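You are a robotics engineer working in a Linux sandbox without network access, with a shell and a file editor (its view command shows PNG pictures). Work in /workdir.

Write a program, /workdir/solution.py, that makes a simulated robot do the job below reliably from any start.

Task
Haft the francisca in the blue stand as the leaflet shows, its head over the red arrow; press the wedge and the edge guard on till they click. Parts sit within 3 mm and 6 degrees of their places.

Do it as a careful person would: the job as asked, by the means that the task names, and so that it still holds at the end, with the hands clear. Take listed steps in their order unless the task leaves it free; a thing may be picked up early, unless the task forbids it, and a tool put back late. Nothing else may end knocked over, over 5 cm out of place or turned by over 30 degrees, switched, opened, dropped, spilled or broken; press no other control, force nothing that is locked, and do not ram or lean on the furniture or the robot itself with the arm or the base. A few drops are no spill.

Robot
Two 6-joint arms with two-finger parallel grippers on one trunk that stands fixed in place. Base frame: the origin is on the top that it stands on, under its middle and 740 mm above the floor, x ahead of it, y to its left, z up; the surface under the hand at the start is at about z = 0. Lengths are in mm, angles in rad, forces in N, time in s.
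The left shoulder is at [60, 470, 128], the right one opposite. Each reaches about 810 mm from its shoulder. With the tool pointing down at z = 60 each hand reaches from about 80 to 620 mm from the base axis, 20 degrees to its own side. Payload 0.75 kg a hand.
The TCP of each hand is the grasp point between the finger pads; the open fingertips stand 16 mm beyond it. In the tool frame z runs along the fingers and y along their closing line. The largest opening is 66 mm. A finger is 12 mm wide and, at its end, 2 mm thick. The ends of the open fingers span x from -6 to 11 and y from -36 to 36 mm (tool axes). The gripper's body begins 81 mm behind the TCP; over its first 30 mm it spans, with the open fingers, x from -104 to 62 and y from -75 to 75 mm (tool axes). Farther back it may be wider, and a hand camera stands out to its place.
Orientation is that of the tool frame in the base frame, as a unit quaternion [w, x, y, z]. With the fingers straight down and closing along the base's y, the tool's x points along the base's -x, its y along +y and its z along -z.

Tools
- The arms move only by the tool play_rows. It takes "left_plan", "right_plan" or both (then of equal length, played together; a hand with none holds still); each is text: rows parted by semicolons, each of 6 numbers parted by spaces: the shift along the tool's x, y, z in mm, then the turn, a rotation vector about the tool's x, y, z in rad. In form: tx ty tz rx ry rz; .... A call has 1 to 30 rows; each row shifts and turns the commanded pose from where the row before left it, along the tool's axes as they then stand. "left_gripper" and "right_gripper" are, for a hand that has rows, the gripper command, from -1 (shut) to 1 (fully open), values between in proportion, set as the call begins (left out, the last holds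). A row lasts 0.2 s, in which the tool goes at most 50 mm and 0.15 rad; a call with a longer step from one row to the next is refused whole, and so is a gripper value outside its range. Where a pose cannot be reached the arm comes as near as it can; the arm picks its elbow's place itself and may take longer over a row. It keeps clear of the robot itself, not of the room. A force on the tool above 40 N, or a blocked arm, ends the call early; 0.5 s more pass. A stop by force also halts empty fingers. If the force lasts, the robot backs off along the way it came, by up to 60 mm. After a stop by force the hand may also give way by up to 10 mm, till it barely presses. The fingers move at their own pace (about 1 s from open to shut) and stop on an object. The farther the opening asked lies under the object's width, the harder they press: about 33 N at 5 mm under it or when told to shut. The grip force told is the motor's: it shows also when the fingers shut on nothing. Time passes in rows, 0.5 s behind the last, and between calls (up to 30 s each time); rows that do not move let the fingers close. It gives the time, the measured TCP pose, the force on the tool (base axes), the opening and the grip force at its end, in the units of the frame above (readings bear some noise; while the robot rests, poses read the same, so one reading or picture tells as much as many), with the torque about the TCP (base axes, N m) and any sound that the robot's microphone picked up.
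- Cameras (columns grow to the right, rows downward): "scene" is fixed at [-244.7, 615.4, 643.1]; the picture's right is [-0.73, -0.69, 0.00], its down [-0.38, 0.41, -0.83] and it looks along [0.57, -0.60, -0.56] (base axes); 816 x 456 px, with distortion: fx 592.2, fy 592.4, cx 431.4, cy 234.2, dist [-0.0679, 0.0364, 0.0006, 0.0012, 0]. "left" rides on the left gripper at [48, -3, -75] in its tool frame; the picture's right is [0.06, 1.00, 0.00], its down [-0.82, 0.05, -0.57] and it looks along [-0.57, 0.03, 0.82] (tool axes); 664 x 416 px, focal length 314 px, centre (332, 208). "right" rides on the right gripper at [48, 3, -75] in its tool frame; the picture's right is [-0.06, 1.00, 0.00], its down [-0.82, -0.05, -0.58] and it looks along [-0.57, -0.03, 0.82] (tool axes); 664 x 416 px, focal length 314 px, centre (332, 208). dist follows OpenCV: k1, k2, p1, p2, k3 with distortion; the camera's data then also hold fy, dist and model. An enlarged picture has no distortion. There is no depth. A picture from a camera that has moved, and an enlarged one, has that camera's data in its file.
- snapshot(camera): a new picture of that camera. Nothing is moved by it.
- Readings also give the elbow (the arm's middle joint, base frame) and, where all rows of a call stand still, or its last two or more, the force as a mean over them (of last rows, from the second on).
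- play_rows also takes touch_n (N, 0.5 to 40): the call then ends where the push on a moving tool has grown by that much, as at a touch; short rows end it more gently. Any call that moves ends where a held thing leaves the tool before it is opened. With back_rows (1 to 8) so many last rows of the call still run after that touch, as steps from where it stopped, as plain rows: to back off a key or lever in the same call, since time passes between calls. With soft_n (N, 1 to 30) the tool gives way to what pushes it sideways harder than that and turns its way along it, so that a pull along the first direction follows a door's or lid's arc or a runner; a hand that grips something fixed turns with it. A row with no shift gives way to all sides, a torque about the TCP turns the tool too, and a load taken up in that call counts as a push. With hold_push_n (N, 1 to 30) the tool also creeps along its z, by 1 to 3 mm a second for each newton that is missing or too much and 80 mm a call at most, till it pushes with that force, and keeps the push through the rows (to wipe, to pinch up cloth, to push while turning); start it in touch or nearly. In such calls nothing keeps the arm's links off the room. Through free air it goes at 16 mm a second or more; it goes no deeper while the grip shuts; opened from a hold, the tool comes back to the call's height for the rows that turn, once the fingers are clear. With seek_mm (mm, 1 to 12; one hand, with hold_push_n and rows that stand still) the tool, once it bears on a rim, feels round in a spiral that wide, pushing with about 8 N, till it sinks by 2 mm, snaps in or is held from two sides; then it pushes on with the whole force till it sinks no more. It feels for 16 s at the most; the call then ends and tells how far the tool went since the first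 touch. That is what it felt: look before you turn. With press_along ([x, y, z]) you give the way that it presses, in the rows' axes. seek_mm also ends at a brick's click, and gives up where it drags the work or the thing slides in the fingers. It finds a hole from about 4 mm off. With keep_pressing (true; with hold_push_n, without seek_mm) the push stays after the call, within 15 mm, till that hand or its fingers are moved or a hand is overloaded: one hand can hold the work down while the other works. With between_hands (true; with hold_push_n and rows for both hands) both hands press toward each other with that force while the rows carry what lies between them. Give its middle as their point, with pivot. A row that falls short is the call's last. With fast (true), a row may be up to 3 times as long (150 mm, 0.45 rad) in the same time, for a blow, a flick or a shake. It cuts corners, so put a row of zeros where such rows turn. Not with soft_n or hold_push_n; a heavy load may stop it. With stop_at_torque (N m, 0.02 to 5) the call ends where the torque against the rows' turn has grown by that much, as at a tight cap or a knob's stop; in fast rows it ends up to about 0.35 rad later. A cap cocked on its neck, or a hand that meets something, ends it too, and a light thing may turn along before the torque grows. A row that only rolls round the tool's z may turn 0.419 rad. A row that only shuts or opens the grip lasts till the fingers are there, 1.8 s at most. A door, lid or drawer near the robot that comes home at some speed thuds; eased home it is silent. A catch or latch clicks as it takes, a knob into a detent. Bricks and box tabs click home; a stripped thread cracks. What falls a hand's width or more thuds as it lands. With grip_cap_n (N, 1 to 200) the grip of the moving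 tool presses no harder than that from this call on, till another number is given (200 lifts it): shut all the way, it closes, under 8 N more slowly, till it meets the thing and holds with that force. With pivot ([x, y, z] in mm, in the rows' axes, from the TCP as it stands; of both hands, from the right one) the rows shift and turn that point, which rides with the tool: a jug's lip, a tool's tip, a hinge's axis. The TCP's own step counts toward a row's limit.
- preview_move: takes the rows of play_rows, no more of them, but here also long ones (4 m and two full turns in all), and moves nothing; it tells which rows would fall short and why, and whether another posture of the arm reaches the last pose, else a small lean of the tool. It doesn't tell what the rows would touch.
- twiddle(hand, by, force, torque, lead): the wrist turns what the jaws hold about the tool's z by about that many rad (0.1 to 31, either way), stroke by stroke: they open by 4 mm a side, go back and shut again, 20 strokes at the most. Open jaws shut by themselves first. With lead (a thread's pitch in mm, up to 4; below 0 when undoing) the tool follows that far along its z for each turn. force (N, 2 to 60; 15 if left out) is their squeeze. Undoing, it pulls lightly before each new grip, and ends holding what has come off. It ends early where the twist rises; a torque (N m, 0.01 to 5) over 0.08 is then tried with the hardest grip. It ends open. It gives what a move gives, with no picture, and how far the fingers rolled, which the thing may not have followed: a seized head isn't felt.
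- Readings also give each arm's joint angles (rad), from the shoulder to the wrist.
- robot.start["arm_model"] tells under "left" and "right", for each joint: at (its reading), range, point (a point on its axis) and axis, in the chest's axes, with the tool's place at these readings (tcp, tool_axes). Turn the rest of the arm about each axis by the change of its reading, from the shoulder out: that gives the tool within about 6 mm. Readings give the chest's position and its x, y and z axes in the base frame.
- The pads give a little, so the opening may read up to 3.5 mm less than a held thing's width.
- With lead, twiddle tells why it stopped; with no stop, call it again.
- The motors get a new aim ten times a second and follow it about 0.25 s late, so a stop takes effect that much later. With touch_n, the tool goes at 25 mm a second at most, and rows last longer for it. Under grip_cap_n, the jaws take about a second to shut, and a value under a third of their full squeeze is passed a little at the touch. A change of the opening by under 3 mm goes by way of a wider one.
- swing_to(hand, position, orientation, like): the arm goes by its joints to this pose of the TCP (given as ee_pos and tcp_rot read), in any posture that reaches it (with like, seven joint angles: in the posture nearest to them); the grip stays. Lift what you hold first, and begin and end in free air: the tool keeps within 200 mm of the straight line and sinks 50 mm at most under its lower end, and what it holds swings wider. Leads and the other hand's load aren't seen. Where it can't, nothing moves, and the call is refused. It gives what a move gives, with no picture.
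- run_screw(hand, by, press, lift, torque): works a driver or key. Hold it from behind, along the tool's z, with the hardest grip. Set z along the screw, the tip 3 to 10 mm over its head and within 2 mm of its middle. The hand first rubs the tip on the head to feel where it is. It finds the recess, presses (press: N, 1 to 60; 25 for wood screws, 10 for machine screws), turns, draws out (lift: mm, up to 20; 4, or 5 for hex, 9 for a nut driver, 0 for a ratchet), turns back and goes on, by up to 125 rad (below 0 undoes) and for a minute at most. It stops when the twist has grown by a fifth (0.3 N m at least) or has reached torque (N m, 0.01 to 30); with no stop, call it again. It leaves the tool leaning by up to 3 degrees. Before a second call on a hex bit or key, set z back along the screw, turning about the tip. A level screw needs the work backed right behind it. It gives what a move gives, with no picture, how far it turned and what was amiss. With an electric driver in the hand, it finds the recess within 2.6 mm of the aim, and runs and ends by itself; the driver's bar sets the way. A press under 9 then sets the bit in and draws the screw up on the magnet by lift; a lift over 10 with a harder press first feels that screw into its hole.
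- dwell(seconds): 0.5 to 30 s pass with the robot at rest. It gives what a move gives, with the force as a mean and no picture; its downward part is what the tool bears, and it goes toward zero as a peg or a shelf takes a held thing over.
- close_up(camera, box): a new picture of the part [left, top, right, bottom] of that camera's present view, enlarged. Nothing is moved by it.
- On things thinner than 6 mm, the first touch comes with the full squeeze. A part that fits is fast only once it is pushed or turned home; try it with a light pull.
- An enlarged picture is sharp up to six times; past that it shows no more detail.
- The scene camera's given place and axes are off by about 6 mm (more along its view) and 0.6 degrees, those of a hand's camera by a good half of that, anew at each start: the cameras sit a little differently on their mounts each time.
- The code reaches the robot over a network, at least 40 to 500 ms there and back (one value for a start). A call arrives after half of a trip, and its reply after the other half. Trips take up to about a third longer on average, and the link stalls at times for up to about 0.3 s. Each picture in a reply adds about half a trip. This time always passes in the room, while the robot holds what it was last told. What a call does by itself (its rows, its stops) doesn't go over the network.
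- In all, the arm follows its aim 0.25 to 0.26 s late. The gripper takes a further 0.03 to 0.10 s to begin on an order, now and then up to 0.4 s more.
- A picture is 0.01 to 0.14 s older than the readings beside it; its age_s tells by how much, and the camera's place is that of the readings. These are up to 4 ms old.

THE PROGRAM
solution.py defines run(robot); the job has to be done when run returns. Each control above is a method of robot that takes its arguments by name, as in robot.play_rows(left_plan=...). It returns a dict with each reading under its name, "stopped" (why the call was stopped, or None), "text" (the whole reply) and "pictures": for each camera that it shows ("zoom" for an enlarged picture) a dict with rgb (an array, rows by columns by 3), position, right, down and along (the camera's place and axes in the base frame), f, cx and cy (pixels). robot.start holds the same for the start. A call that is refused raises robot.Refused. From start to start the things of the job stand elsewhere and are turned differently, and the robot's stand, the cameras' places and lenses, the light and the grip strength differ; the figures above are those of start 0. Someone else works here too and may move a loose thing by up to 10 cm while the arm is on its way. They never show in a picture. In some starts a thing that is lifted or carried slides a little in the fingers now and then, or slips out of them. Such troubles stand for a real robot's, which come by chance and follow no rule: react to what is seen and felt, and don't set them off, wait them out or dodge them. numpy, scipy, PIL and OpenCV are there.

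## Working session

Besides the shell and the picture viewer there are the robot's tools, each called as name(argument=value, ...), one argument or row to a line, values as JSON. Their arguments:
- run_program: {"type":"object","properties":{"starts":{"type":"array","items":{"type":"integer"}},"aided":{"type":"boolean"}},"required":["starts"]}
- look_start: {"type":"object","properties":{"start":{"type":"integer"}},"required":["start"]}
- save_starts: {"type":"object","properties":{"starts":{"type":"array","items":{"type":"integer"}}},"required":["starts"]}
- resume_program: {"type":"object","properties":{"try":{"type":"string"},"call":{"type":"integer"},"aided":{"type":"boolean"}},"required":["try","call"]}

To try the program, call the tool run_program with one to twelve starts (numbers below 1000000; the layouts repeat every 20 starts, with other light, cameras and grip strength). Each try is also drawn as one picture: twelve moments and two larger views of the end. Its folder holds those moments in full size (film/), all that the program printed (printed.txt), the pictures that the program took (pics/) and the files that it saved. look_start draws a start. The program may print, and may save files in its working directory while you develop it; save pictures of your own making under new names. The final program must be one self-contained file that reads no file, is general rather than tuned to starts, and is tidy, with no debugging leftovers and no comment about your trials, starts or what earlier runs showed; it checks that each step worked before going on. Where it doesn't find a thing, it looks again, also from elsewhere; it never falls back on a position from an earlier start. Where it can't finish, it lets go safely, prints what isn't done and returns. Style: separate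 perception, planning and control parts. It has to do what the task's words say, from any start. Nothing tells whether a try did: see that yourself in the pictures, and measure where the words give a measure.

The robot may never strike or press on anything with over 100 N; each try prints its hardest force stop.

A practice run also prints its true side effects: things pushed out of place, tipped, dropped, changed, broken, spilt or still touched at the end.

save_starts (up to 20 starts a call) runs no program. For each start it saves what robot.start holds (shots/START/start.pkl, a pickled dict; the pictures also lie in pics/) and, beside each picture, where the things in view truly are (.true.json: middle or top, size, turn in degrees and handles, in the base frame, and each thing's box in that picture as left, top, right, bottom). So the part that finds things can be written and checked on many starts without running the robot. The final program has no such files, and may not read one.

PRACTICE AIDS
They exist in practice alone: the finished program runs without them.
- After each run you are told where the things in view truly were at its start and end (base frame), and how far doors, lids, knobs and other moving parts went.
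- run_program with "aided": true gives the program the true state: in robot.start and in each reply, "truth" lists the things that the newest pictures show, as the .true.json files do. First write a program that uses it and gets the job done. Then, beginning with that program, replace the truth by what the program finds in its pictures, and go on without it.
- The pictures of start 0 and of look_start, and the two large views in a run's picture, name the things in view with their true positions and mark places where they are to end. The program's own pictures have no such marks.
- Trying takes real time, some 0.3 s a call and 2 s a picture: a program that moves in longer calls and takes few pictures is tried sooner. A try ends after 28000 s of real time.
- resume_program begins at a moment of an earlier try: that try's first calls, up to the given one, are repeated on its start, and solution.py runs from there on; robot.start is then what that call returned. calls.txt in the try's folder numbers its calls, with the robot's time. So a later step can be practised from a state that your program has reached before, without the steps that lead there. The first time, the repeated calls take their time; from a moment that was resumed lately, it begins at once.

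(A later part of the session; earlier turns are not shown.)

```bash
cd /workdir/dev/src; cat h_grasp.py i_search.py
```

```text
PAD = np.array([3.5, 0.0, 8.0])
LEAST_ROOM = 6.0


def pinches(kind):
    """Where the pads may hold a part: point, closing direction, width, how deep in the jaws, cost."""
    if kind == "head":
        return ([((x, 0, 28), Y, 17.9 - 0.124 * x, deep, abs(x - 44) / 15 + (6 - deep) / 10)
                 for x in (44, 50, 56) for deep in (0, 3, 6)] + [((40, 0, 25), Z, 26, deep, 2.0) for deep in (-4, 0)])
    if kind == "wedge":
        return ([((0, 0, 37), Y, 6.3, 0, 0.0)]
                + [((0, y, 36), X, 20, deep, 1.0 - deep / 8) for y in (-4, 0, 4) for deep in (-5, 0)])
    if kind == "guard":
        return ([((x, 0, z), Y, 14.8, 0, abs(x) / 15 + z / 10) for x in (-20, 0, 20) for z in (0, 5)]
                + [((x, y, 0), Z, 27.6, 0, 2.0 + abs(x) / 15) for x in (-20, 0, 20) for y in (-4, 4)])
    a, b = MESHES[kind].high[:2] if kind != "haft" else (15, 10.9)
    spots = {"haft": [(z, deep, abs(z - 150) / 40 + (8 - deep) / 10) for z in (90, 120, 150, 180, 228) for deep in (8, 2)],
             "ring": [(s * z, deep, (z - 4.5 - deep / 2) / 3) for z, deep in ((4.5, 0), (6, 0), (6, -2), (7.5, -2))
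                      for s in (1, -1)],
             "collar": [(z, 2, abs(z) / 12) for z in (-9, -3, 3, 9)],
             "grip": [(z, 5, abs(z) / 30) for z in (-36, -18, 0, 18, 36)]}[kind]
    return [((0, 0, z), rot_z(turn)[:, 0], 2 * np.hypot(a * np.cos(turn), b * np.sin(turn)), deep,
             cost + 0.8 * np.sin(2 * turn) ** 2 + 0.2 * np.cos(turn) ** 2)
            for turn in np.arange(12) * 15 * DEG for z, deep, cost in spots]


@functools.cache
def grasps(kind):
    """Tool poses in a part's frame at which it can be held, with their widths and costs."""
    quarter = np.array([0, 12, 24, 34, 45, 55, 68, 80])
    angles = np.unique(np.r_[quarter, 180 - quarter, 180 + quarter, 360 - quarter, 90, 270] % 360) * DEG
    tools, widths, costs = [], [], []
    for point, closing, width, deep, cost in pinches(kind):
        for y in (closing, -closing):
            x = Z if abs(y[2]) < 0.9 else X
            tools.append(pose(point, np.c_[x, y, cross(x, y)] @ rot_y(angles)) @ pose(deep * Z - PAD))
            widths += [width] * len(angles)
            costs += [cost] * len(angles)
    tools, widths, costs = np.vstack(tools), np.array(widths), np.array(costs)
    fits = hand_clearance(tools, widths + 7, SOLIDS[kind]) > 1.5
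    return tools[fits], widths[fits], costs[fits]


def crowding(room):
    """The cost of working with this much room."""
    return np.where(room < LEAST_ROOM, np.inf, np.maximum(18 - room, 0) / 6)


def awkwardness(q):
    return np.where(joint_room(q) < 0, np.inf, np.maximum(0.25 - joint_room(q), 0) * 4)


def screen(side, tools, opening, solids):
    """The cost of each tool pose taken by itself."""
    cost = awkwardness(inverse(side, tools))
    able = np.isfinite(cost)
    if able.any():
        cost[able] += crowding(hand_clearance(tools[able], opening[able], solids, True))
    return cost


def way_room(side, corners, opening, solids):
    """The least room on the tool's straight ways from corner to corner, and their cost."""
    q = inverse(side, np.vstack([line(a, b, 12) for a, b in zip(corners, corners[1:])]))
    room = arm_clearance(side, q, opening, solids, fine=True).min() if smooth(q) else -FAR
    return room, awkwardness(q).max() + crowding(room)


class Carry:
    """A hand, its grasp of a part (as turned by one of its symmetries) and the goal: a spot, or else its seat."""

    def __init__(self, part, spot, side=None, symmetry=None, grasp=None, width=0.0):
        self.part, self.spot, self.side, self.symmetry, self.grasp, self.width = part, spot, side, symmetry, grasp, width
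        self.opening, self.back, self.lean, self.cost = OPEN, 0.0, pose(), np.inf

    @property
    def gates(self):
        return self.part.gates if self.spot is None else []

    @property
    def hover(self):
        return (self.gates or [10.0])[0] + 30

    def goal(self, short):
        """The part's pose this far short of its goal."""
        return self.part.seat(short) if self.spot is None else shifted(self.spot, short * Z)

    def tool(self, short):
        return self.goal(short) @ (self.lean if short < min(self.gates, default=0) - 15 else pose()) @ self.grasp

    def mouth(self, t):
        """Points of the part's leading end, for a pose of it."""
        return apply(t, [(x, 0, self.part.mesh.low[2]) for x in ((-40, 40) if self.part.kind == "guard" else (0,))])

    def miss(self):
        """How far the part is short of its goal, how far its leading end is off the way there, and its turn."""
        goal = self.goal(0)
        shifts, out = self.mouth(self.part.t) - self.mouth(goal), self.goal(1)[:3, 3] - goal[:3, 3]
        return shifts.mean(0) @ out, np.linalg.norm(cross(shifts, out), axis=1).max(), distance(goal, self.part.t)[1]

    def pick_corners(self, start):
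        tool = start @ self.grasp
        return [tool @ pose(-self.back * Z), tool, shifted(tool, (self.back + 20) * Z)]

    def place_corners(self):
        return [self.tool(self.hover), self.tool(max(min(self.gates, default=0) - 16, 0)), self.tool(0),
                self.tool(0) @ pose(-self.back * Z)]

    def pick_room(self, start, solids):
        return way_room(self.side, self.pick_corners(start), self.opening, solids)

    def place_room(self, solids):
        return way_room(self.side, self.place_corners(), self.width + 10, solids)

    def choose_approach(self, start, solids):
        """Settles how wide the hand opens and from how far it comes. Returns the cost of the whole carry."""
        found = [(np.inf, 0.0, OPEN)]
        for self.back, cost in ((50.0, 0.0), (28.0, 1.0)):
            cost += self.place_room(solids)[1] if min(found)[0] > 3 else np.inf
            for self.opening, extra in ((self.width + 22, 0.0), (self.width + 11, 0.7)) if cost < np.inf else ():
                found.append((cost + extra + self.pick_room(start, solids)[1], self.back, self.opening))
        cost, self.back, self.opening = min(found)
        return cost

    def choose_lean(self, solids):
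        """Lets a ring lean within its play where that gives the hand more room. Returns the room."""
        found = []
        for angle in (0, 2, -2, 4, -4) if self.part.kind == "ring" and self.gates else (0,):
            self.lean = pose(rot=exp_rot(self.grasp[:3, 1] * angle * DEG))
            room = self.place_room(solids)[0]
            found.append((min(room, 12) - abs(angle) / 2, room, self.lean))
        _, room, self.lean = max(found, key=first)
        return room


def plan_carry(part, start, spot, solids, limit=np.inf):
    """The best hand and grasp that pick a part up at start and take it to a spot or its seat, or None."""
    (tools, widths, costs), options, blank = grasps(part.kind), [], Carry(part, spot)
    for side in HANDS:
        picks = costs + awkwardness(inverse(side, start @ tools))
        able = np.nonzero((picks < limit) & ((start @ tools)[:, 2, 2] < -0.1))[0]
        picks[able] += screen(side, start @ tools[able], widths[able] + 10, solids)
        able = able[picks[able] < limit]
        for symmetry in SYMMETRIES[part.kind]:
            holds = symmetry @ tools[able]
            cost = picks[able] + screen(side, blank.goal(0) @ holds, widths[able] + 10, solids)
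            cost += awkwardness(inverse(side, blank.goal(blank.hover) @ holds))
            options += [(c, side, symmetry, i) for c, i in zip(cost, able) if c < limit]
    best = None
    for rough, side, symmetry, i in sorted(options, key=first)[:60]:
        if best and rough > best.cost + 0.5:
            break
        carry = Carry(part, spot, side, symmetry, symmetry @ tools[i], widths[i])
        carry.cost = costs[i] + carry.choose_approach(start @ symmetry, solids)
        if carry.cost < (best.cost if best else limit):
            best = carry
    return best


class Planner:
    """Chooses the next thing to carry: a part to its seat, or one that is awkward or in the way to a better spot."""

    EASY = 5.5
    STAGES = {"haft": [LYING], "ring": [np.eye(3)], "grip": [np.eye(3)], "collar": [np.eye(3)],
              "head": [LYING, LYING.T], "wedge": [LYING], "guard": [np.eye(3), ON_END]}

    def __init__(self, world):
        self.world = world

    def later(self, part):
        return self.world.parts[self.world.parts.index(part) + 1:]

    def solids_at_turn(self, part, but=None):
        """The solids as they will stand when a part's turn has come."""
        earlier = self.world.parts[:self.world.parts.index(part)]
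        return (self.world.fixed_solids() + [s for p in earlier for s in p.solids(p.t if p.fitted else p.seat())]
                + [s for p in self.later(part) if p is not but for s in p.solids()])

    def direct(self, part, start=None, but=None, limit=np.inf):
        return plan_carry(part, part.t if start is None else start, None, self.solids_at_turn(part, but), limit)

    def blockers(self, part):
        """The later parts that lie on a part or on its way into its seat."""
        poses = [*shifted(part.t, np.outer(np.arange(8, 70, 8), Z)), *line(part.seat(part.gates[0] + 30), part.seat())]
        points = apply(np.array(poses), PART_POINTS[part.kind]).reshape(-1, 3)
        return [other for other in self.later(part) if other.kind not in PLACES and clearance(points, other.solids()) < 3]

    def spots(self, part, solids):
        """Some free spots of the table within easy reach, those near the part first."""
        world, grid = self.world, spread(40, 560, -440, 440, 25, 27, 45)
        room = distances(grid, solids, 110.0)
        reach = np.min([np.abs(np.linalg.norm(grid - SHOULDER[side], axis=1) - 400) for side in HANDS], 0)
        merit = np.minimum(room, 60 + part.mesh.radius) - np.maximum(reach - 50, 0) / 2 - np.linalg.norm(grid - part.t[:3, 3], axis=1) / 30
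        able = (room > 30) & (world.ground(grid) == 0) & (np.linalg.norm(grid - world.stand.t[:3, 3], axis=1) > 140)
        found = []
        for spot in grid[able][np.argsort(-merit[able])]:
            if len(found) < 8 and all(np.linalg.norm(spot - other) > 80 for other in found):
                found.append(spot * [1, 1, 0])
        return found

    def set_downs(self, part, rests):
        """Poses in which a part can be set down on the table."""
        yaws = np.array([0, 90, 45, 135, 180, 270, 225, 315])[:8 if part.kind in PLACES else 4] * DEG
        solids = [solid for solid in self.world.solids([part]) if solid is not TABLE]
        for spot, rest, yaw in itertools.product(self.spots(part, solids), rests, yaws):
            rot = rot_z(yaw) @ rest
            t = pose(spot - rot @ part.mesh.middle * [1, 1, 0] - (part.mesh.v @ rot[2]).min() * Z, rot)
            points = apply(t, PART_POINTS[part.kind])
            if clearance(points, solids) > 10 and points[:, 0].min() > -20:
                yield t

    def staging(self, part, limit=np.inf):
        """The carry to a spot from which the part is easiest to fit, if both moves cost less than limit."""
        best, solids = None, self.world.solids([part])
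        for count, spot in enumerate(self.set_downs(part, self.STAGES[part.kind])):
            carry = plan_carry(part, part.t, spot, solids, limit)
            onward = carry and self.direct(part, spot, limit=limit)
            if onward:
                best, limit = carry, max(carry.cost, onward.cost)
            if best and limit < self.EASY - 2.5 + count / 8:
                break
        return best

    def find_spot(self, carry):
        """Gives a carry a spot that suits the grasp as it is: in a steady pose, or else as the part is held."""
        part, solids = carry.part, self.world.solids([carry.part])
        steady = [rest @ symmetry[:3, :3] for rest in self.STAGES[part.kind] for symmetry in SYMMETRIES[part.kind]]
        for carry.spot in itertools.chain(self.set_downs(part, steady), self.set_downs(part, [part.t[:3, :3]])):
            if carry.place_room(solids)[0] > LEAST_ROOM:
                return True
        return False

    def choose_ring(self, part):
        """Gives the first of the rings' seats to the ring that is easier to fit there."""
        for other in self.later(part):
            if other.kind == part.kind:
                costs = [self.direct(part, t, other) for t in (part.t, other.t)]
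                if costs[1] and (not costs[0] or costs[1].cost < costs[0].cost - 0.5):
                    part.node, other.node, part.chain, other.chain = other.node, part.node, other.chain, part.chain

    def next_carry(self, part):
        """The carry that brings a part nearer to its seat, or None."""
        direct, blockers = self.direct(part), self.blockers(part)
        cost = direct.cost if direct else np.inf
        if cost < self.EASY and not blockers:
            return direct
        near = [other for other in self.later(part) if other.kind not in PLACES and other not in blockers
                and min(clearance(t[None, :3, 3], other.solids(), 200.0) for t in (part.t, part.seat())) < 160]
        blockers += [other for other in near if self.direct(part, but=other, limit=cost - 1.5)]
        for other in blockers + [part] + (near if direct is None else []):
            carry = other.moves < 2 + 2 * (direct is None) and self.staging(other, cost - 1 if other is part else np.inf)
            if carry:
                return carry
        return direct


def camera_tools(arm, target, ranges, pitches, headings):
    """Tool poses from which a hand's camera has the target a little above the finger tips' line."""
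    rots = tool_rot(*np.array(list(itertools.product(headings, pitches))).T)
    sight = arm.mount.t[:3, :3] @ unit([0, -0.2, 1])
    return np.vstack([pose(target - rots @ (arm.mount.t[:3, 3] + r * sight), rots) for r in ranges])


def viewpoints(arm, target, solids, sights, across, ranges=(190, 240, 300), pitches=range(35, 101, 13)):
    """Tool poses for looking at a target, best first: clear, with the sights in view, and across a line."""
    side = arm.side
    tools = camera_tools(arm, target, ranges, np.array(pitches) * DEG, np.arange(-180, 180, 15) * DEG)
    q = inverse(side, tools)
    tools, q = tools[joint_room(q) > 0.05], q[joint_room(q) > 0.05]
    if not len(q):
        return []
    room = arm_clearance(side, q, OPEN, solids)
    tools, q, room = tools[room > 18], q[room > 18], room[room > 18]
    if not len(q):
        return []
    eyes = (tools @ arm.mount.t)[:, :3, 3]
    rays = np.array(sights)[None] - eyes[:, None]
    along = eyes[:, None, None] + rays[:, :, None] * np.linspace(0.2, 0.85, 14)[:, None]
    cost = 4 * (clearance(along, [s for s in solids if s is not UNSEEN_THINGS]) < 3).mean(1) + (FAR - room) / 12 + np.linalg.norm(target - eyes, axis=1) / 300
    cost += awkwardness(q) + 0.1 * np.abs(q - arm.posture).sum(1)
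    cost += 3 * ((target - eyes) @ unit(across) / np.linalg.norm(target - eyes, axis=1)) ** 2
    return list(tools[np.argsort(cost)])


UNSEEN_THINGS, UNSEEN_LEAFLET = Solid(-100, 700, -600, 600, 0, 105), Solid(290, 700, -600, 600, 0, 275)


def raised_tool(arm):
    """A pose above everything on the table, as straight above the tool as the joints allow."""
    home = unit((SHOULDER[arm.side] - arm.t[:3, 3]) * [1, 1, 0])
    tools = shifted(arm.t, np.outer(np.arange(0, 200, 10), home) + (335 - arm.t[2, 3]) * Z)
    return tools[np.argmax(joint_room(inverse(arm.side, tools)) > 0)]


def park_tool(side, swing=0.0):
    """A pose out of the way, high and beside the work, or swung from there about the shoulder."""
    t = pose((230, -SIDE[side] * 400, 330), tool_rot(SIDE[side] * 20 * DEG, 80 * DEG))
    return turned(t, SIDE[side] * swing * Z, SHOULDER[side])


def calibration_tools(arm, stand):
    """For each of some unlike postures, tool poses from which the stand is in view."""
    sign = SIDE[arm.side]
    return [camera_tools(arm, stand[:3, 3] + [-20, -sign * aside, 0], (350, 300, 260), [pitch * DEG],
                         sign * np.array([heading, heading + 15, heading - 15]) * DEG)
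            for heading, pitch, aside in ((60, 95, 0), (15, 75, 0), (100, 65, 0), (60, 105, 170))]


class Coverage:
    """How much each spot of the table still needs to be looked at."""

    def __init__(self, world, middle, radius):
        grid = np.array([(x, y, 20.0) for x in range(-60, 661, 30) for y in range(-570, 571, 30)])
        self.spots = grid[distances(grid, world.fixed_solids()) > 5]
        self.need = np.exp(-(np.linalg.norm(self.spots - middle, axis=1) / radius) ** 4)

    def worth(self, eyes):
        """How good a look at each spot a camera at each of these places can have."""
        rays = eyes[:, None] - self.spots
        ranges = np.linalg.norm(rays, axis=2)
        return np.clip((750 - ranges) / 300, 0, 1) * np.clip(rays[..., 2] / ranges * 2.5 - 0.8, 0, 1)

    def mark(self, view, bodies):
        self.need *= 1 - 0.85 * self.worth(view.t[None, :3, 3])[0] * view.shows(self.spots, bodies, 15)

    def tools(self, arm, solids):
        """The tool poses from which a hand's camera sees most of what is needed, and how much that is."""
        places = np.array(list(itertools.product(range(40, 541, 70), range(-490, 491, 70), (220, 300))), float)
        out = places - SHOULDER[arm.side]
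        tools = np.vstack([pose(places, tool_rot(np.arctan2(out[:, 1], out[:, 0]), pitch * DEG, roll * DEG))
                           for pitch in (70, 90, 110) for roll in (-60, 0, 60)])
        tools = tools[joint_room(inverse(arm.side, tools)) > 0.1]
        cameras = tools @ arm.mount.t
        local = apply(inv(cameras), self.spots)
        u, v = np.moveaxis(local[..., :2] / np.maximum(local[..., 2:], 1), -1, 0)
        free = (np.abs(v) < 0.58) & (np.abs(u) < np.where(v < -0.3, 0.95, 0.33 + 0.35 * v))
        gain = (free * self.worth(cameras[:, :3, 3])) @ self.need
        best = np.argsort(-gain)[:80]
        best = best[arm_clearance(arm.side, inverse(arm.side, tools[best]), OPEN, solids) > 25][:6]
        return list(tools[best]), gain[best].max(initial=0)
```

```bash
cd /workdir/dev/src; cat k_control.py l_survey.py
```

```text
# ======================================================================================
# Control
# ======================================================================================

class Trouble(Exception):
    """A step did not work."""


class Joints:
    """How far each soft joint's aim has to lie from the angle that is wanted of it."""

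    SAG = np.array([0, 0.62, 0.6, 0.8, 0.36, 0]) * DEG / 300
    LOAD = np.array([0, 0.51, 0.5, 1.6, 1.3, 0]) * DEG / 300
    FRICTION = np.array([0.3, 0.12, 0.17, 0.12, 0.12, 0.31]) * DEG
    WEIGHT = {"head": 1.0, "haft": 0.25}

    def __init__(self, state):
        self.state, self.bias, self.drag, self.lead = state, np.zeros(6), np.zeros(6), np.zeros(6)

    def aim(self, q, lead):
        """The aim for angles q, with lead (-1 to 1) the way in which each joint is to overcome its friction."""
        side, held = self.state.side, self.state.held
        _, fore, tool = arm_frames(side, q)
        slopes = jacobian(side, q)
        elbow, wrist = (slopes[2] + cross(slopes[3:].T, point - tool[:3, 3])[:, 2]
                        for point in (fore[:3, 3], tool[:3, 3] - HAND_LENGTH * tool[:3, 2]))
        lever = np.r_[0, 0.6 * wrist[1:3] + 0.4 * slopes[2, 1:3] + [0.35 * elbow[1], 0], slopes[2, 3:]]
        sag = self.SAG * lever + self.LOAD * slopes[2] * (self.WEIGHT.get(held.kind, 0) if held else 0)
        return q + sag + self.bias + lead * np.maximum(self.FRICTION + 0.5 * np.abs(sag) + self.drag, 0)

    def aims(self, path):
        keep = np.exp(-np.abs(path[-1] - self.state.q).max() / 0.5)
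        self.bias, self.drag, at, aims = self.bias * keep, self.drag * keep, self.state.q, []
        for q in path:
            moves = (np.abs(q - at) > 0.08 * DEG) | ((q - at) * self.lead > 0)
            self.lead, at = np.where(moves, np.sign(q - at), 0), np.where(moves, q, at)
            aims.append(self.aim(at, self.lead))
        return aims

    def learn(self, wanted):
        short = np.abs(self.lead) * np.clip(wanted - self.state.q, -DEG, DEG)
        self.bias += 0.5 * short
        self.drag += 0.3 * short * self.lead


class Arm:
    """Drives one arm so that its tool truly gets where it is sent."""

    def __init__(self, robot, world, side):
        self.robot, self.world, self.side, self.state = robot, world, side, world.arms[side]
        self.joints = Joints(self.state)
        self.aim, self.aim_known = self.joints.aim(self.state.q, 0), False

    def note(self, reply):
        self.world.update(reply)
        self.world.sounds += re.findall(r"[a-z]+", str(reply.get("heard") or ""))
        return reply

    def anchor(self):
        """Tells the robot the commanded pose outright, which a stop leaves known only roughly."""
        if not self.aim_known:
            t, q = forward(self.side, self.aim), self.aim
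            x, y, z, w = Rotation.from_matrix(t[:3, :3]).as_quat()
            with contextlib.suppress(self.robot.Refused):
                self.note(self.robot.swing_to(hand=self.side, position=t[:3, 3].tolist(), orientation=[w, x, y, z],
                                              like=[*q[:2].tolist(), 0.0, *q[2:].tolist()]))
                self.aim_known = True

    def play(self, aims, speed):
        """Sends joint aims as rows of at most this length."""
        dense = np.vstack([joint_line(a, b, 0.01)[1:] for a, b in zip([self.aim, *aims], aims)])
        tools = forward(self.side, np.vstack([self.aim, dense]))
        shifts = np.linalg.norm(np.diff(tools[:, :3, 3], axis=0), axis=1)
        turns = Rotation.from_matrix(np.swapaxes(tools[:-1, :3, :3], 1, 2) @ tools[1:, :3, :3]).magnitude()
        way = np.cumsum(np.maximum(shifts / speed, turns / min(0.11, speed / 250)))
        marks = np.unique(np.r_[np.searchsorted(way, np.arange(1, way[-1])), len(way) - 1])
        marks = np.r_[marks, marks[-1], marks[-1]]
        for k in range(0, len(marks), 30):
            q = np.vstack([self.aim, dense[marks[k:k + 30]]])
            t = forward(self.side, q)
            rows = ";".join(" ".join("%.5f" % v for v in gap(a, b)) for a, b in zip(t, t[1:]))
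            reply = self.note(self.robot.play_rows(**{self.side + "_plan": rows}))
            self.aim = q[-1]
            if reply["stopped"] or "out of reach" in reply["text"]:
                self.aim, self.aim_known = self.joints.aim(self.state.q, 0), False
                raise Trouble("the %s arm was stopped: %s" % (self.side, reply["stopped"] or "out of reach"))
            if self.state.held and self.state.width < SHUT:
                raise Trouble("the %s has slipped out of the fingers" % self.state.held.kind)

    def follow(self, tools, speed, free=True):
        """Takes the tool through true poses. In free air the joints' ways are learnt from where it ends."""
        path = self.state.calibration.joints(np.asarray(tools))
        self.play(self.joints.aims(path), speed)
        if free:
            self.joints.learn(path[-1])

    def go(self, t, speed=15.0, free=True):
        """Moves the tool straight to t."""
        self.follow(line(self.state.t, t)[1:], speed, free)

    def settle(self, t, mm=1.0, tries=3):
        """Corrects the tool's pose till it is this near to t."""
        for _ in range(tries):
            shift, turn = distance(self.state.t, t)
            if shift > mm or turn > mm * DEG:
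                self.go(t, 8.0)

    def relax(self):
        """Leaves the arm where it is, pressing on nothing."""
        self.joints.lead = np.zeros(6)
        self.play([self.joints.aim(self.state.q, 0)], 8.0)

    def grip(self, opening):
        command = float(np.clip(2 * opening / OPEN - 1, -1, 1))
        self.note(self.robot.play_rows(**{self.side + "_plan": "0 0 0 0 0 0", self.side + "_gripper": command}))

    def wait(self, seconds):
        self.note(self.robot.dwell(seconds=seconds))

    def obstacles(self):
        return self.world.solids(but=[self.state.held]) + self.world.arms[OTHER[self.side]].solids()

    def route(self, t):
        state, held = self.state, self.state.held
        load = apply(held.node.t, PART_POINTS[held.kind]) if held else None
        return Router(self.side, state.width, self.obstacles(), load).route(state.posture, inverse(self.side, t))

    def travel(self, *goals):
        """Takes the tool to the first of the goals to which there is a clear way."""
        q = next((q for q in map(self.route, goals) if q is not None), None)
        if q is None:
            raise Trouble("the %s arm finds no clear way" % self.side)
        self.anchor()
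        self.follow(forward(self.side, q[1:]), 22.0 if self.state.held else 36.0)

    def park(self, swing=0.0):
        if distance(self.state.t, park_tool(self.side, swing))[0] > 60:
            self.travel(park_tool(self.side, swing))
        if self.state.width < OPEN - 5 and not self.state.held:
            self.grip(OPEN)


def make_room(arms, side):
    """Gets the other arm out of this one's way, if need be by parking this one first."""
    try:
        arms[OTHER[side]].park()
    except Trouble:
        arms[side].park()
        arms[OTHER[side]].park()


class Survey:
    """Moves the cameras about till the fixtures and the missing parts are found."""

    def __init__(self, world, eyes, arms):
        self.world, self.eyes, self.arms = world, eyes, arms
        self.finder = self.coverage = None

    def find_fixtures(self):
        """Finds the stand and the leaflet with the scene camera, moving the arms out of its sight."""
        world, views = self.world, [self.eyes.view("scene").freeze(self.world.scene)]
        world.unknown = [UNSEEN_THINGS, UNSEEN_LEAFLET]
        for arm in self.arms.values():
            arm.anchor()
            arm.go(raised_tool(arm.state), 30.0)
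        for swing in (0, -60 * DEG, 60 * DEG):
            for arm in self.arms.values():
                arm.park(swing)
            views.append(self.eyes.view("scene").freeze(world.scene))
            if find_stand(world, views) and find_leaflet(world, views):
                world.scene.expect(world.scene.t, 1.5, 0.2)
                return
        raise Trouble("the stand or the leaflet is not to be seen")

    def explore(self):
        """Finds the fixtures, calibrates the hands on them, and finds the loose parts."""
        world = self.world
        self.find_fixtures()
        for part in world.parts:
            if part.kind in PLACES:
                part.put(world.stand.t @ PLACES[part.kind], mm=[2, 2, 1], deg=4)
        self.begin(world.stand.t[:3, 3] - 30 * X, 600)
        for side, arm in self.arms.items():
            located = 0
            for tools in calibration_tools(arm.state, world.stand.t):
                with contextlib.suppress(Trouble):
                    located += self.look(side, tools[arm_clearance(side, inverse(side, tools), OPEN, arm.obstacles()) > 25])
            if not located:
                raise Trouble("the %s hand's camera does not find the stand" % side)
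        self.search()

    def find_again(self, part):
        """Looks for a part that is not where it was thought to be, at first near there."""
        self.world.unknown = [UNSEEN_THINGS]
        for arm in self.arms.values():
            arm.park()
        self.begin(part.t[:3, 3] * [1, 1, 0], 220)
        self.search()

    def begin(self, middle, radius):
        self.world.unknown = [UNSEEN_THINGS]
        self.finder, self.coverage = Finder(self.world), Coverage(self.world, middle, radius)
        self.finder.wide.append(self.eyes.view("scene").freeze(self.world.scene))

    def look(self, side, tools):
        """Takes a view from the first of the tool poses that can be reached, and enlarges what it brings up."""
        make_room(self.arms, side)
        self.arms[side].travel(*tools[:4])
        view, finder = self.eyes.view(side), self.finder
        located = self.eyes.locate_hand(side, view)
        if located or self.arms[side].state.doubt < 0.8 * DEG:
            node = Node(view.t, 1.5, 0.4)
            finder.wide.append(view.freeze(node))
            self.coverage.mark(view, self.world.fixtures)
            for _, point, views in [sighting for sighting in finder.sightings() if view in sighting[2]][:6]:
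                close = [other for other in finder.close if other.inside(other.project(point)[0], 90)]
                if len(close) < 3 and all(other.chain != view.chain for other in close) and view.project(point)[1] < 520:
                    finder.close.append(self.eyes.zoom(side, point[None], 60).freeze(node))
        return located

    def next_look(self, sighting):
        """A hand and its tool poses for a new view of a sighting, or else of the table where least is known."""
        found = []
        for side, arm in self.arms.items():
            solids = self.world.solids()
            if sighting:
                _, point, views = sighting
                tools = viewpoints(arm.state, point, solids, [point], point - views[-1].t[:3, 3], (240, 300), range(61, 101, 13))
                found.append((len(tools), side, tools))
            else:
                tools, gain = self.coverage.tools(arm.state, solids)
                found.append((gain, side, tools))
        return max(found, key=first)[1:]

    def search(self):
        world, missing, visited = self.world, self.finder.missing(), []
        for count in range(24):
            left = self.finder.solve()
            if not self.finder.missing():
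                break
            if count in (6, 15):
                self.coverage = Coverage(world, world.stand.t[:3, 3], 900)
            left = [s for s in left if sum(np.linalg.norm(s[1] - point) < 30 for point in visited) < 2 and count % 3 < 2]
            visited += [point for _, point, _ in left[:1]]
            with contextlib.suppress(Trouble):
                self.look(*self.next_look(left[0] if left else None))
        else:
            raise LookupError("cannot find the " + " and the ".join(part.kind for part in self.finder.missing()))
        for part in missing:
            lay_flat(world, part)
        world.unknown, self.finder = [], None
```

```bash
cd /workdir/dev/src; cat m_handle.py n_job.py; cat ../lib.py ../dv.py
```

```text
class Handler:
    """Does one carry: picks the part up, takes it to its goal, lets go and checks the outcome."""

    def __init__(self, world, eyes, arms, planner, carry):
        self.world, self.eyes, self.arms, self.planner, self.carry = world, eyes, arms, planner, carry
        self.part, self.side, self.arm = carry.part, carry.side, arms[carry.side]
        self.watched, self.support = False, 0.0

    def run(self):
        make_room(self.arms, self.side)
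        if self.pick():
            if self.carry.spot is None:
                self.fit()
            else:
                self.set_down()

    def solids(self):
        return self.world.solids([self.part])

    def lose(self, why):
        self.part.put(self.part.t)
        self.part.known, self.arm.state.held = False, None
        raise Trouble("the %s %s" % (self.part.kind, why))

    # Picking up

    def sight(self, guesses):
        """Measures the part where it lies with the hand's own camera, and tells whether it is there."""
        part, view = self.part, self.eyes.view(self.side)
        if len(guesses) > 1:
            best_guess([view], part, guesses, self.world.known_parts() + self.world.fixtures)
        fit = self.eyes.measure([view], [part], [part.node])
        there = fit.support(part) > 0.35 and self.eyes.paint_fill(view, part) > 0.3
        if there:
            self.eyes.learn(fit)
            part.node.prior = part.node.t
        return there

    def pick(self):
        """Takes the part and lifts it. Returns False where a close look calls for another plan."""
        part, arm, carry = self.part, self.arm, self.carry
        part.relabel(carry.symmetry)
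        carry.symmetry = pose()
        solids = self.planner.solids_at_turn(part) if carry.spot is None else self.solids()
        arm.grip(carry.opening)
        arm.travel(carry.pick_corners(part.t)[0])
        start = part.t
        if not self.sight(rolls(part)):
            self.lose("is not where it was seen")
        if distance(start, part.t)[1] > 25 * DEG or carry.pick_room(part.t, solids)[0] < 4:
            return False
        if distance(arm.state.t, carry.pick_corners(part.t)[0])[0] > 6:
            arm.go(carry.pick_corners(part.t)[0])
        arm.go(part.t @ carry.grasp @ pose(-22 * Z))
        if not self.sight([part.t]):
            arm.go(carry.pick_corners(part.t)[0])
            self.lose("is not where it was seen")
        self.take()
        arm.go(shifted(arm.state.t, (carry.back + 20) * Z), 5.0 if part.kind in PLACES else 10.0, free=False)
        self.check_hold(self.eyes.view(self.side))
        return True

    def take(self):
        part, arm, carry = self.part, self.arm, self.carry
        tool = part.t @ carry.grasp
        arm.go(tool @ pose(-8 * Z), 10.0)
        arm.go(tool, 6.0)
        arm.settle(tool, 1.2, 2)
        arm.grip(0)
        if not max(carry.width - 12, SHUT) < arm.state.width < carry.width + 10:
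            arm.grip(carry.opening)
            arm.go(tool @ pose(-carry.back * Z))
            raise Trouble("the fingers did not get hold of the " + part.kind)
        part.put(part.t, [arm.state.node], 2, 4)
        arm.state.held = part

    def check_hold(self, view):
        """Finds how the part lies in the fingers, looking farther afield if it seems to have slid."""
        part, others = self.part, self.world.known_parts() + self.world.fixtures
        part.node.expect(part.node.t, 2, 4)
        support = best_guess([view], part, [part.t], others)
        if support < max(0.85 * self.support, 0.45):
            support = best_guess([view], part, slips(part, self.arm.state.t), others)
        self.support, self.carry.grasp = support, inv(part.node.t)
        if support < 0.3:
            raise Trouble("the %s cannot be made out in the fingers" % part.kind)

    # Setting down

    def set_down(self):
        """Puts the part on the carry's spot, or on another one if the grasp does not suit that."""
        part, arm, carry = self.part, self.arm, self.carry
        for _ in range(3):
            suits = carry.spot is not None and carry.place_room(self.solids())[0] > 3
            if not suits and not self.planner.find_spot(carry):
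                raise Trouble("there is no spot for the " + part.kind)
            if distance(arm.state.t, carry.tool(carry.hover))[0] < 12:
                break
            arm.travel(carry.tool(carry.hover))
            self.check_hold(self.eyes.view(self.side))
        arm.go(carry.tool(10), 10.0)
        self.press(4.0, 15)
        self.release()
        part.put(carry.spot, mm=[3, 3, 1], deg=[2, 2, 6])
        part.moves += 1
        if not self.sight([part.t]):
            self.lose("did not stay where it was set down")

    def press(self, lag, beyond):
        """Goes on past the goal in short steps till the part lags this far behind, or clicks."""
        heard = len(self.world.sounds)
        for short in np.arange(3.0, -beyond, -4):
            self.arm.follow([self.carry.tool(short)], 4.0, free=False)
            if self.carry.miss()[0] - short > lag or "snap" in self.world.sounds[heard:]:
                return

    def release(self):
        arm, part = self.arm, self.part
        arm.relax()
        part.put(part.t)
        arm.state.held = None
        arm.grip(arm.state.width + 11)
        arm.go(arm.state.t @ pose(-self.carry.back * Z), 12.0)

    # Fitting

    def watch(self):
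        """Brings the other hand's camera to where it sees the part's way in from another side."""
        carry, other = self.carry, self.arms[OTHER[self.side]]
        sights = [carry.mouth(carry.goal(gate)).mean(0) for gate in carry.gates]
        target = np.mean(sights, 0)
        ghosts = [solid for tool in line(carry.tool(carry.hover), carry.tool(0), 60).tolist() + carry.place_corners()[-1:]
                  for solid in arm_solids(self.side, np.array(tool), OPEN / 2)]
        eye = (carry.tool(carry.gates[0]) @ self.arm.state.mount.t)[:3, 3]
        tools = viewpoints(other.state, target, self.solids() + ghosts, sights, across=target - eye)
        with contextlib.suppress(Trouble):
            other.travel(*tools[:6])
            self.watched = True
            self.eyes.locate_hand(other.side, self.eyes.view(other.side))

    def views(self, points):
        camera = OTHER[self.side] if self.watched else "scene"
        return [self.eyes.view(self.side), self.eyes.zoom(camera, points, 30)]

    def measure(self, gate):
        """Measures the part in the fingers against the things that it goes on."""
        part, carry = self.part, self.carry
        views = self.views(np.vstack([carry.mouth(carry.goal(gate + d)) for d in (-15, 30)]))
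        built = [other for other in self.world.parts if other.fitted]
        for again in (False, True):
            part.node.expect(part.node.t, 1.5, 2)
            fit = self.eyes.measure(views, [part] + built, [other.node for other in [part] + built])
            if again or fit.support(part, views[0]) > 0.8 * self.support:
                break
            self.check_hold(views[0])
        self.eyes.learn(fit)
        carry.grasp = inv(part.node.t)
        if part.kind == "guard" and spine_evidence(part, views[1:]) < -0.5:
            part.relabel(HALF_TURNS[2])
            carry.grasp = inv(part.node.t)
        if carry.choose_lean(self.solids()) < 2:
            raise Trouble("the %s does not lie in the fingers as it should" % part.kind)

    def align(self, gate, free):
        """Holds the part just before an opening, and corrects it till it is seen to be in line."""
        for count, short in zip(range(9), itertools.cycle((14, 9, 5))):
            self.arm.go(self.carry.tool(gate + short), 8.0, free)
            self.measure(gate)
            _, off, turn = self.carry.miss()
            if off < 1.1 + 0.15 * count and turn < (2 + 0.3 * count) * DEG:
                return
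        raise Trouble("the %s cannot be brought in line" % self.part.kind)

    def advance(self, end, speed):
        """Moves the part along its way in. Where it catches, it is moved round a little under a light push."""
        arm, carry = self.arm, self.carry
        start = carry.miss()[0]
        for short in np.linspace(start, end, int(abs(start - end) / 45) + 2)[1:]:
            arm.go(carry.tool(short), speed, free=False)
            if carry.miss()[0] - short > 7:
                tool, out = carry.tool(short), carry.goal(1)[:3, 3] - carry.goal(0)[:3, 3]
                circle = turn_onto(Z, out) @ rot_z(np.arange(17) * np.pi / 4) @ X
                arm.follow(shifted(tool, circle * np.r_[np.linspace(1.5, 4, 16), 0][:, None]), 1.5, free=False)
            if carry.miss()[0] - short > 7:
                return False
        return True

    def enter(self):
        """Threads the part through its openings till it is just short of its seat."""
        for gate in self.carry.gates:
            outer = gate == self.carry.gates[0]
            if not (outer or self.advance(gate + 14, 12.0)):
                return False
            for _ in range(3):
                self.align(gate, outer)
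                if self.advance(gate - 12, 4.0):
                    break
            else:
                return False
        return self.advance(7, 12.0)

    def withdraw(self):
        short, off, _ = self.carry.miss()
        if short < self.carry.hover - 10 and off < 15:
            self.arm.go(shifted(self.arm.state.t, self.carry.goal(self.carry.hover)[:3, 3] - self.carry.goal(short)[:3, 3]),
                        8.0, free=False)

    def inspect(self):
        """Measures the part on its base, and tells whether it is there at all."""
        part, carry = self.part, self.carry
        views = self.views(apply(part.seat(), part.mesh.v))
        built = [other for other in self.world.parts if other.fitted] + [part]
        for shorts in ([0], np.arange(0, carry.gates[0] + 1, 6)):
            part.mount()
            if len(shorts) > 1:
                best_guess(views, part, [part.seat(short) for short in shorts], built)
            fit = self.eyes.measure(views, built, [other.node for other in built])
            if fit.support(part) > 0.4:
                self.eyes.learn(fit)
                return True
        return False

    def fit(self):
        part, arm, carry = self.part, self.arm, self.carry
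        clicks = part.kind in ("wedge", "guard")
        if carry.choose_lean(self.solids()) < 2:
            raise Trouble("the %s does not lie in the fingers as it should" % part.kind)
        arm.travel(carry.tool(carry.hover))
        self.watch()
        if not self.enter():
            raise Trouble("the %s catches on its way in" % part.kind)
        heard = len(self.world.sounds)
        for count in range(3):
            self.press(*((25 + 8 * count, 45) if clicks else (5 + 4 * count, 25)))
            self.release()
            if not self.inspect():
                self.lose("is not to be seen in its place")
            short, _, turn = carry.miss()
            clicked = [sound for sound in self.world.sounds[heard:] if sound in ("snap", "pop")][-1:] == ["snap"]
            if abs(short) < 2 + count / 2 and turn < (4 + count) * DEG and clicked == clicks:
                part.fitted = True
                return
            self.take()
            carry.grasp = inv(part.node.t)
            arm.go(carry.tool(max(short, 0) + 4), 4.0, free=False)
            self.advance(5, 6.0)
        raise Trouble("the %s does not go home" % part.kind)

    # After trouble

    def recover(self):
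        """Leaves the hand empty and clear, with the part put down or noted as missing."""
        part, arm = self.part, self.arm
        if not arm.state.held:
            return
        arm.grip(0)
        if arm.state.width < SHUT:
            near_seat = self.carry.spot is None and self.carry.miss()[1] < 15
            self.release()
            if near_seat and self.inspect() and abs(self.carry.miss()[0]) < 2 and part.kind not in ("wedge", "guard"):
                part.fitted = True
                return
            self.lose("has dropped")
        if self.carry.spot is None:
            self.withdraw()
        make_room(self.arms, self.side)
        self.set_down()


# ======================================================================================
# The job
# ======================================================================================

class Job:
    MOST_TROUBLES = 8

    def __init__(self, robot):
        reading = robot.dwell(seconds=1.0)
        pictures = {side: robot.snapshot(camera=side)["pictures"][side] for side in HANDS}
        self.world = world = World(reading, {**pictures, "scene": robot.start["pictures"]["scene"]})
        self.eyes, self.arms = Eyes(robot, world), {side: Arm(robot, world, side) for side in HANDS}
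        self.survey, self.planner, self.prepared = Survey(world, self.eyes, self.arms), Planner(world), False
        for side in HANDS:
            self.eyes.find_mount(side, self.eyes.view(side, pictures[side]))

    def pending(self):
        return [part for part in self.world.parts if not part.fitted]

    def next_carry(self):
        """At first the moves that clear the way for any part, then those for the part whose turn it is."""
        for part in [] if self.prepared else self.pending():
            self.planner.choose_ring(part)
            carry = self.planner.next_carry(part)
            if carry and carry.spot is not None:
                return carry
        self.prepared, part = True, self.pending()[0]
        self.planner.choose_ring(part)
        carry = self.planner.next_carry(part)
        if not carry:
            raise LookupError("no hand can take the %s from where it lies" % part.kind)
        return carry

    def advance(self):
        """Does one carry. Returns whether it went without trouble."""
        for part in self.pending():
            if not part.known:
                self.survey.find_again(part)
        handler = Handler(self.world, self.eyes, self.arms, self.planner, self.next_carry())
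        for action in (handler.run, handler.recover, handler.recover):
            try:
                return action()
            except Trouble as trouble:
                print("Trouble:", trouble)

    def assemble(self):
        self.survey.explore()
        for _ in range(40):
            if self.pending():
                self.advance()

    def finish(self):
        for side in HANDS:
            with contextlib.suppress(Trouble):
                make_room(self.arms, side)
        left = self.pending()
        print("Not done: " + ", ".join(part.kind for part in left) if left else "The francisca is hafted.")


def run(robot):
    job = Job(robot)
    try:
        job.assemble()
    except (Trouble, LookupError) as trouble:
        print("Giving up:", trouble)
    job.finish()
"""dev loader: executes the source parts in one namespace"""
import glob,os,json,pickle,sys
_d=os.path.dirname(os.path.abspath(__file__))
for _f in sorted(glob.glob(_d+'/src/*.py')):
    exec(compile(open(_f).read(),_f,'exec'),globals())
np.set_printoptions(suppress=True,precision=2,linewidth=200)
def loadpic(f):
    c=json.load(open(f.replace('.png','.json'))); c={k:np.array(v) if isinstance(v,list) else v for k,v in c.items()}
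    c['rgb']=cv2.imread(f)[:,:,::-1].copy(); return c
def campose(c):
    u,_,vt=np.linalg.svd(np.c_[c['right'],c['down'],c['along']]); return pose(c['position'],u@vt)
def overlay(view,bodies,others=(),up=1,gamma=0.7,count=900):
    im=(255*(view.rgb/255.)**gamma).astype(np.uint8)
    im=cv2.resize(im,None,fx=up,fy=up,interpolation=cv2.INTER_CUBIC)
    tri=view.triangles(dict.fromkeys([*bodies,*others,*view.blockers]))
    for b in bodies:
        if not view.may_show(b): continue
        p,n,_=edge_points(view,b,tri,count)
        for u,v in (view.pixels(p)+.5)*up-.5: im[int(round(v)),int(round(u))]=(0,255,0) 
    return im
def sheet(ims,cols=2,name='a',scale=1):
    if scale!=1: ims=[cv2.resize(i,None,fx=scale,fy=scale,interpolation=cv2.INTER_AREA) for i in ims]
    h=max(i.shape[0] for i in ims); w=max(i.shape[1] for i in ims)
    W=np.zeros((h*((len(ims)+cols-1)//cols),w*cols,3),np.uint8)
    for k,i in enumerate(ims): W[h*(k//cols):h*(k//cols)+i.shape[0],w*(k%cols):w*(k%cols)+i.shape[1]]=i
    cv2.imwrite(f'/workdir/pics/{name}.png',W[:,:,::-1])
def truth(s):
    return json.load(open(f'/workdir/shots/{s%20}/pics/000_scene.true.json'))['things']
"""dev helpers"""
from lib import *
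import lib,time
KIND={'haft':'haft','ring':'ring','grip':'grip','collar':'collar','head':'head','wedge':'wedge','guard':'guard'}
def part(w,k): return [p for p in w.parts if p.kind==k][0]
def from_truth(w,T):
    h=[t for t in T if 'haft' in t['name']][0]['centre']; w.stand.t=pose(np.array(h)+[120,26,-25])
    for k in PLACES: part(w,k).put(w.stand.t@PLACES[k],mm=2,deg=4)
    rings=[w.parts[1],w.parts[3]]
    for t in T:
        k=t['name'].split()[-1]
        if k=='leaflet': w.leaflet=Body(LEAFLET,Node(pose(t['centre'][:2]+[0],rot_z(t['yaw']*DEG))))
        elif k not in PLACES:
            p=rings.pop(0) if k=='ring' else part(w,k); p.put(pose(t['centre'],rot_z(t['yaw']*DEG)@rot_x(t['tilt']*DEG)),mm=2,deg=4)
class Rec:
    """records calls for replay"""
    def __init__(s,robot):
        s.r=robot; s.start=robot.start; s.Refused=robot.Refused; s.f=open('log.pkl','wb'); s.n=0; s.put('start',{},robot.start)
    def put(s,n,k,r):
        d=dict(r); d['pictures']={c:{**{a:b for a,b in p.items() if a!='rgb'},'png':cv2.imencode('.png',p['rgb'])[1]} for c,p in d.get('pictures',{}).items()}
        pickle.dump((n,k,d),s.f); s.f.flush(); s.last=r
    def __getattr__(s,n):
        def f(**k):
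            r=getattr(s.r,n)(**k); s.n+=1; s.put(n,k,r); return r
        return f
def readlog(path):
    f=open(path,'rb'); L=[]
    while True:
        try: n,k,d=pickle.load(f)
        except EOFError: return L
        L.append((n,k,d))
def withrgb(d):
    d=dict(d); d['pictures']={c:{**p,'rgb':cv2.imdecode(p['png'],1)} for c,p in d['pictures'].items()}; return d
def save(name,im): cv2.imwrite(name+'.png',im[:,:,::-1])
def P(t): return np.r_[t[:3,3].round(1)]
def G(a,b): g=gap(a,b); return np.r_[g[:3],g[3:]/DEG].round(1)

def full(s):
    """union of the things listed beside the three start pictures"""
    T=[]
    for c in ('scene','left','right'):
        for t in json.load(open(f'/workdir/shots/{s%20}/pics/000_{c}.true.json'))['things']:
            if not any(t['name']==u['name'] and t['centre']==u['centre'] for u in T): T.append(t)
    return T
def layout_of(T):
    key=lambda T:{t['name']:t['centre'] for t in T if 'ring' not in t['name']}
    a=key(T); return min(range(20),key=lambda s: np.mean([np.abs(np.array(a[k])-v).sum() for k,v in key(full(s)).items() if k in a]))
def alltruth(T): return full(layout_of(T))
def loadviews(run):
    w,out,T=pickle.load(open(f'/workdir/runs/{run}/views.pkl','rb'))
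    for t,v in out: v.smooth=cv2.GaussianBlur(v.rgb.astype(np.float32),(0,0),0.8)
    for p in w.parts: p.mesh=MESHES[p.kind]; p.paint=p.mesh.paint[0]
    return w,out,T
```

run_program(
  starts=[17],
  aided=true,
)

```text
start 17: the program ran to its end; ended at 836 s after 499 calls; force stops 0; side effects: none; picture: runs/028_start17/film.png
truly, at the start (base frame, mm): short hickory haft middle [195.0, 54.0, 25.0], turned 0.0 degrees; brass grip ring middle [85.0, 136.0, 7.0], turned 163.0 degrees; leather grip middle [471.0, 25.0, 45.0], turned -91.0 degrees; brass grip ring middle [310.0, 297.0, 17.0], turned -62.0 degrees; copper collar middle [83.0, 245.0, 14.0], turned -19.0 degrees; blunt francisca head middle [350.0, -224.0, 73.0], turned 91.0 degrees; walnut wedge middle [265.0, -175.0, 32.0], turned -90.0 degrees; red leather edge guard middle [157.0, -257.0, 14.0], turned 134.0 degrees; leaflet middle [542.0, 405.0, 133.0], turned -91.0 degrees
truly, at the end (base frame, mm): short hickory haft middle [315.0, 80.0, 112.0], turned 90.0 degrees; brass grip ring middle [316.0, 80.0, 135.0], turned -91.0 degrees; leather grip middle [315.0, 80.0, 83.0], turned -86.0 degrees; brass grip ring middle [315.0, 80.0, 31.0], turned -88.0 degrees; blunt francisca head middle [350.0, -224.0, 73.0], turned 91.0 degrees; walnut wedge middle [265.0, -175.0, 32.0], turned -90.0 degrees; red leather edge guard middle [157.0, -257.0, 14.0], turned 134.0 degrees; leaflet middle [542.0, 405.0, 133.0], turned -91.0 degrees
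Trouble: the grip cannot be brought in line
Trouble: the left arm was stopped: stopped in row 10 (left hand): the held thing left the tool; the commanded pose is now the measured one
Trouble: the ring has slipped out of the fingers
Trouble: the ring has slipped out of the fingers
Trouble: the ring is not where it was seen
Trouble: the ring cannot be brought in line
Trouble: the left arm was stopped: stopped in row 9 (left hand): the held thing left the tool; the commanded pose is now the measured one
Trouble: the ring has slipped out of the fingers
Trouble: the ring has slipped out of the fingers
Trouble: the right arm finds no clear way
Trouble: the ring is not where it was seen
Trouble: the head is not where it was seen
Giving up: no hand can take the head from where it lies
Not done: head, wedge, guard
calls 499 real 1173 cpu 134
```

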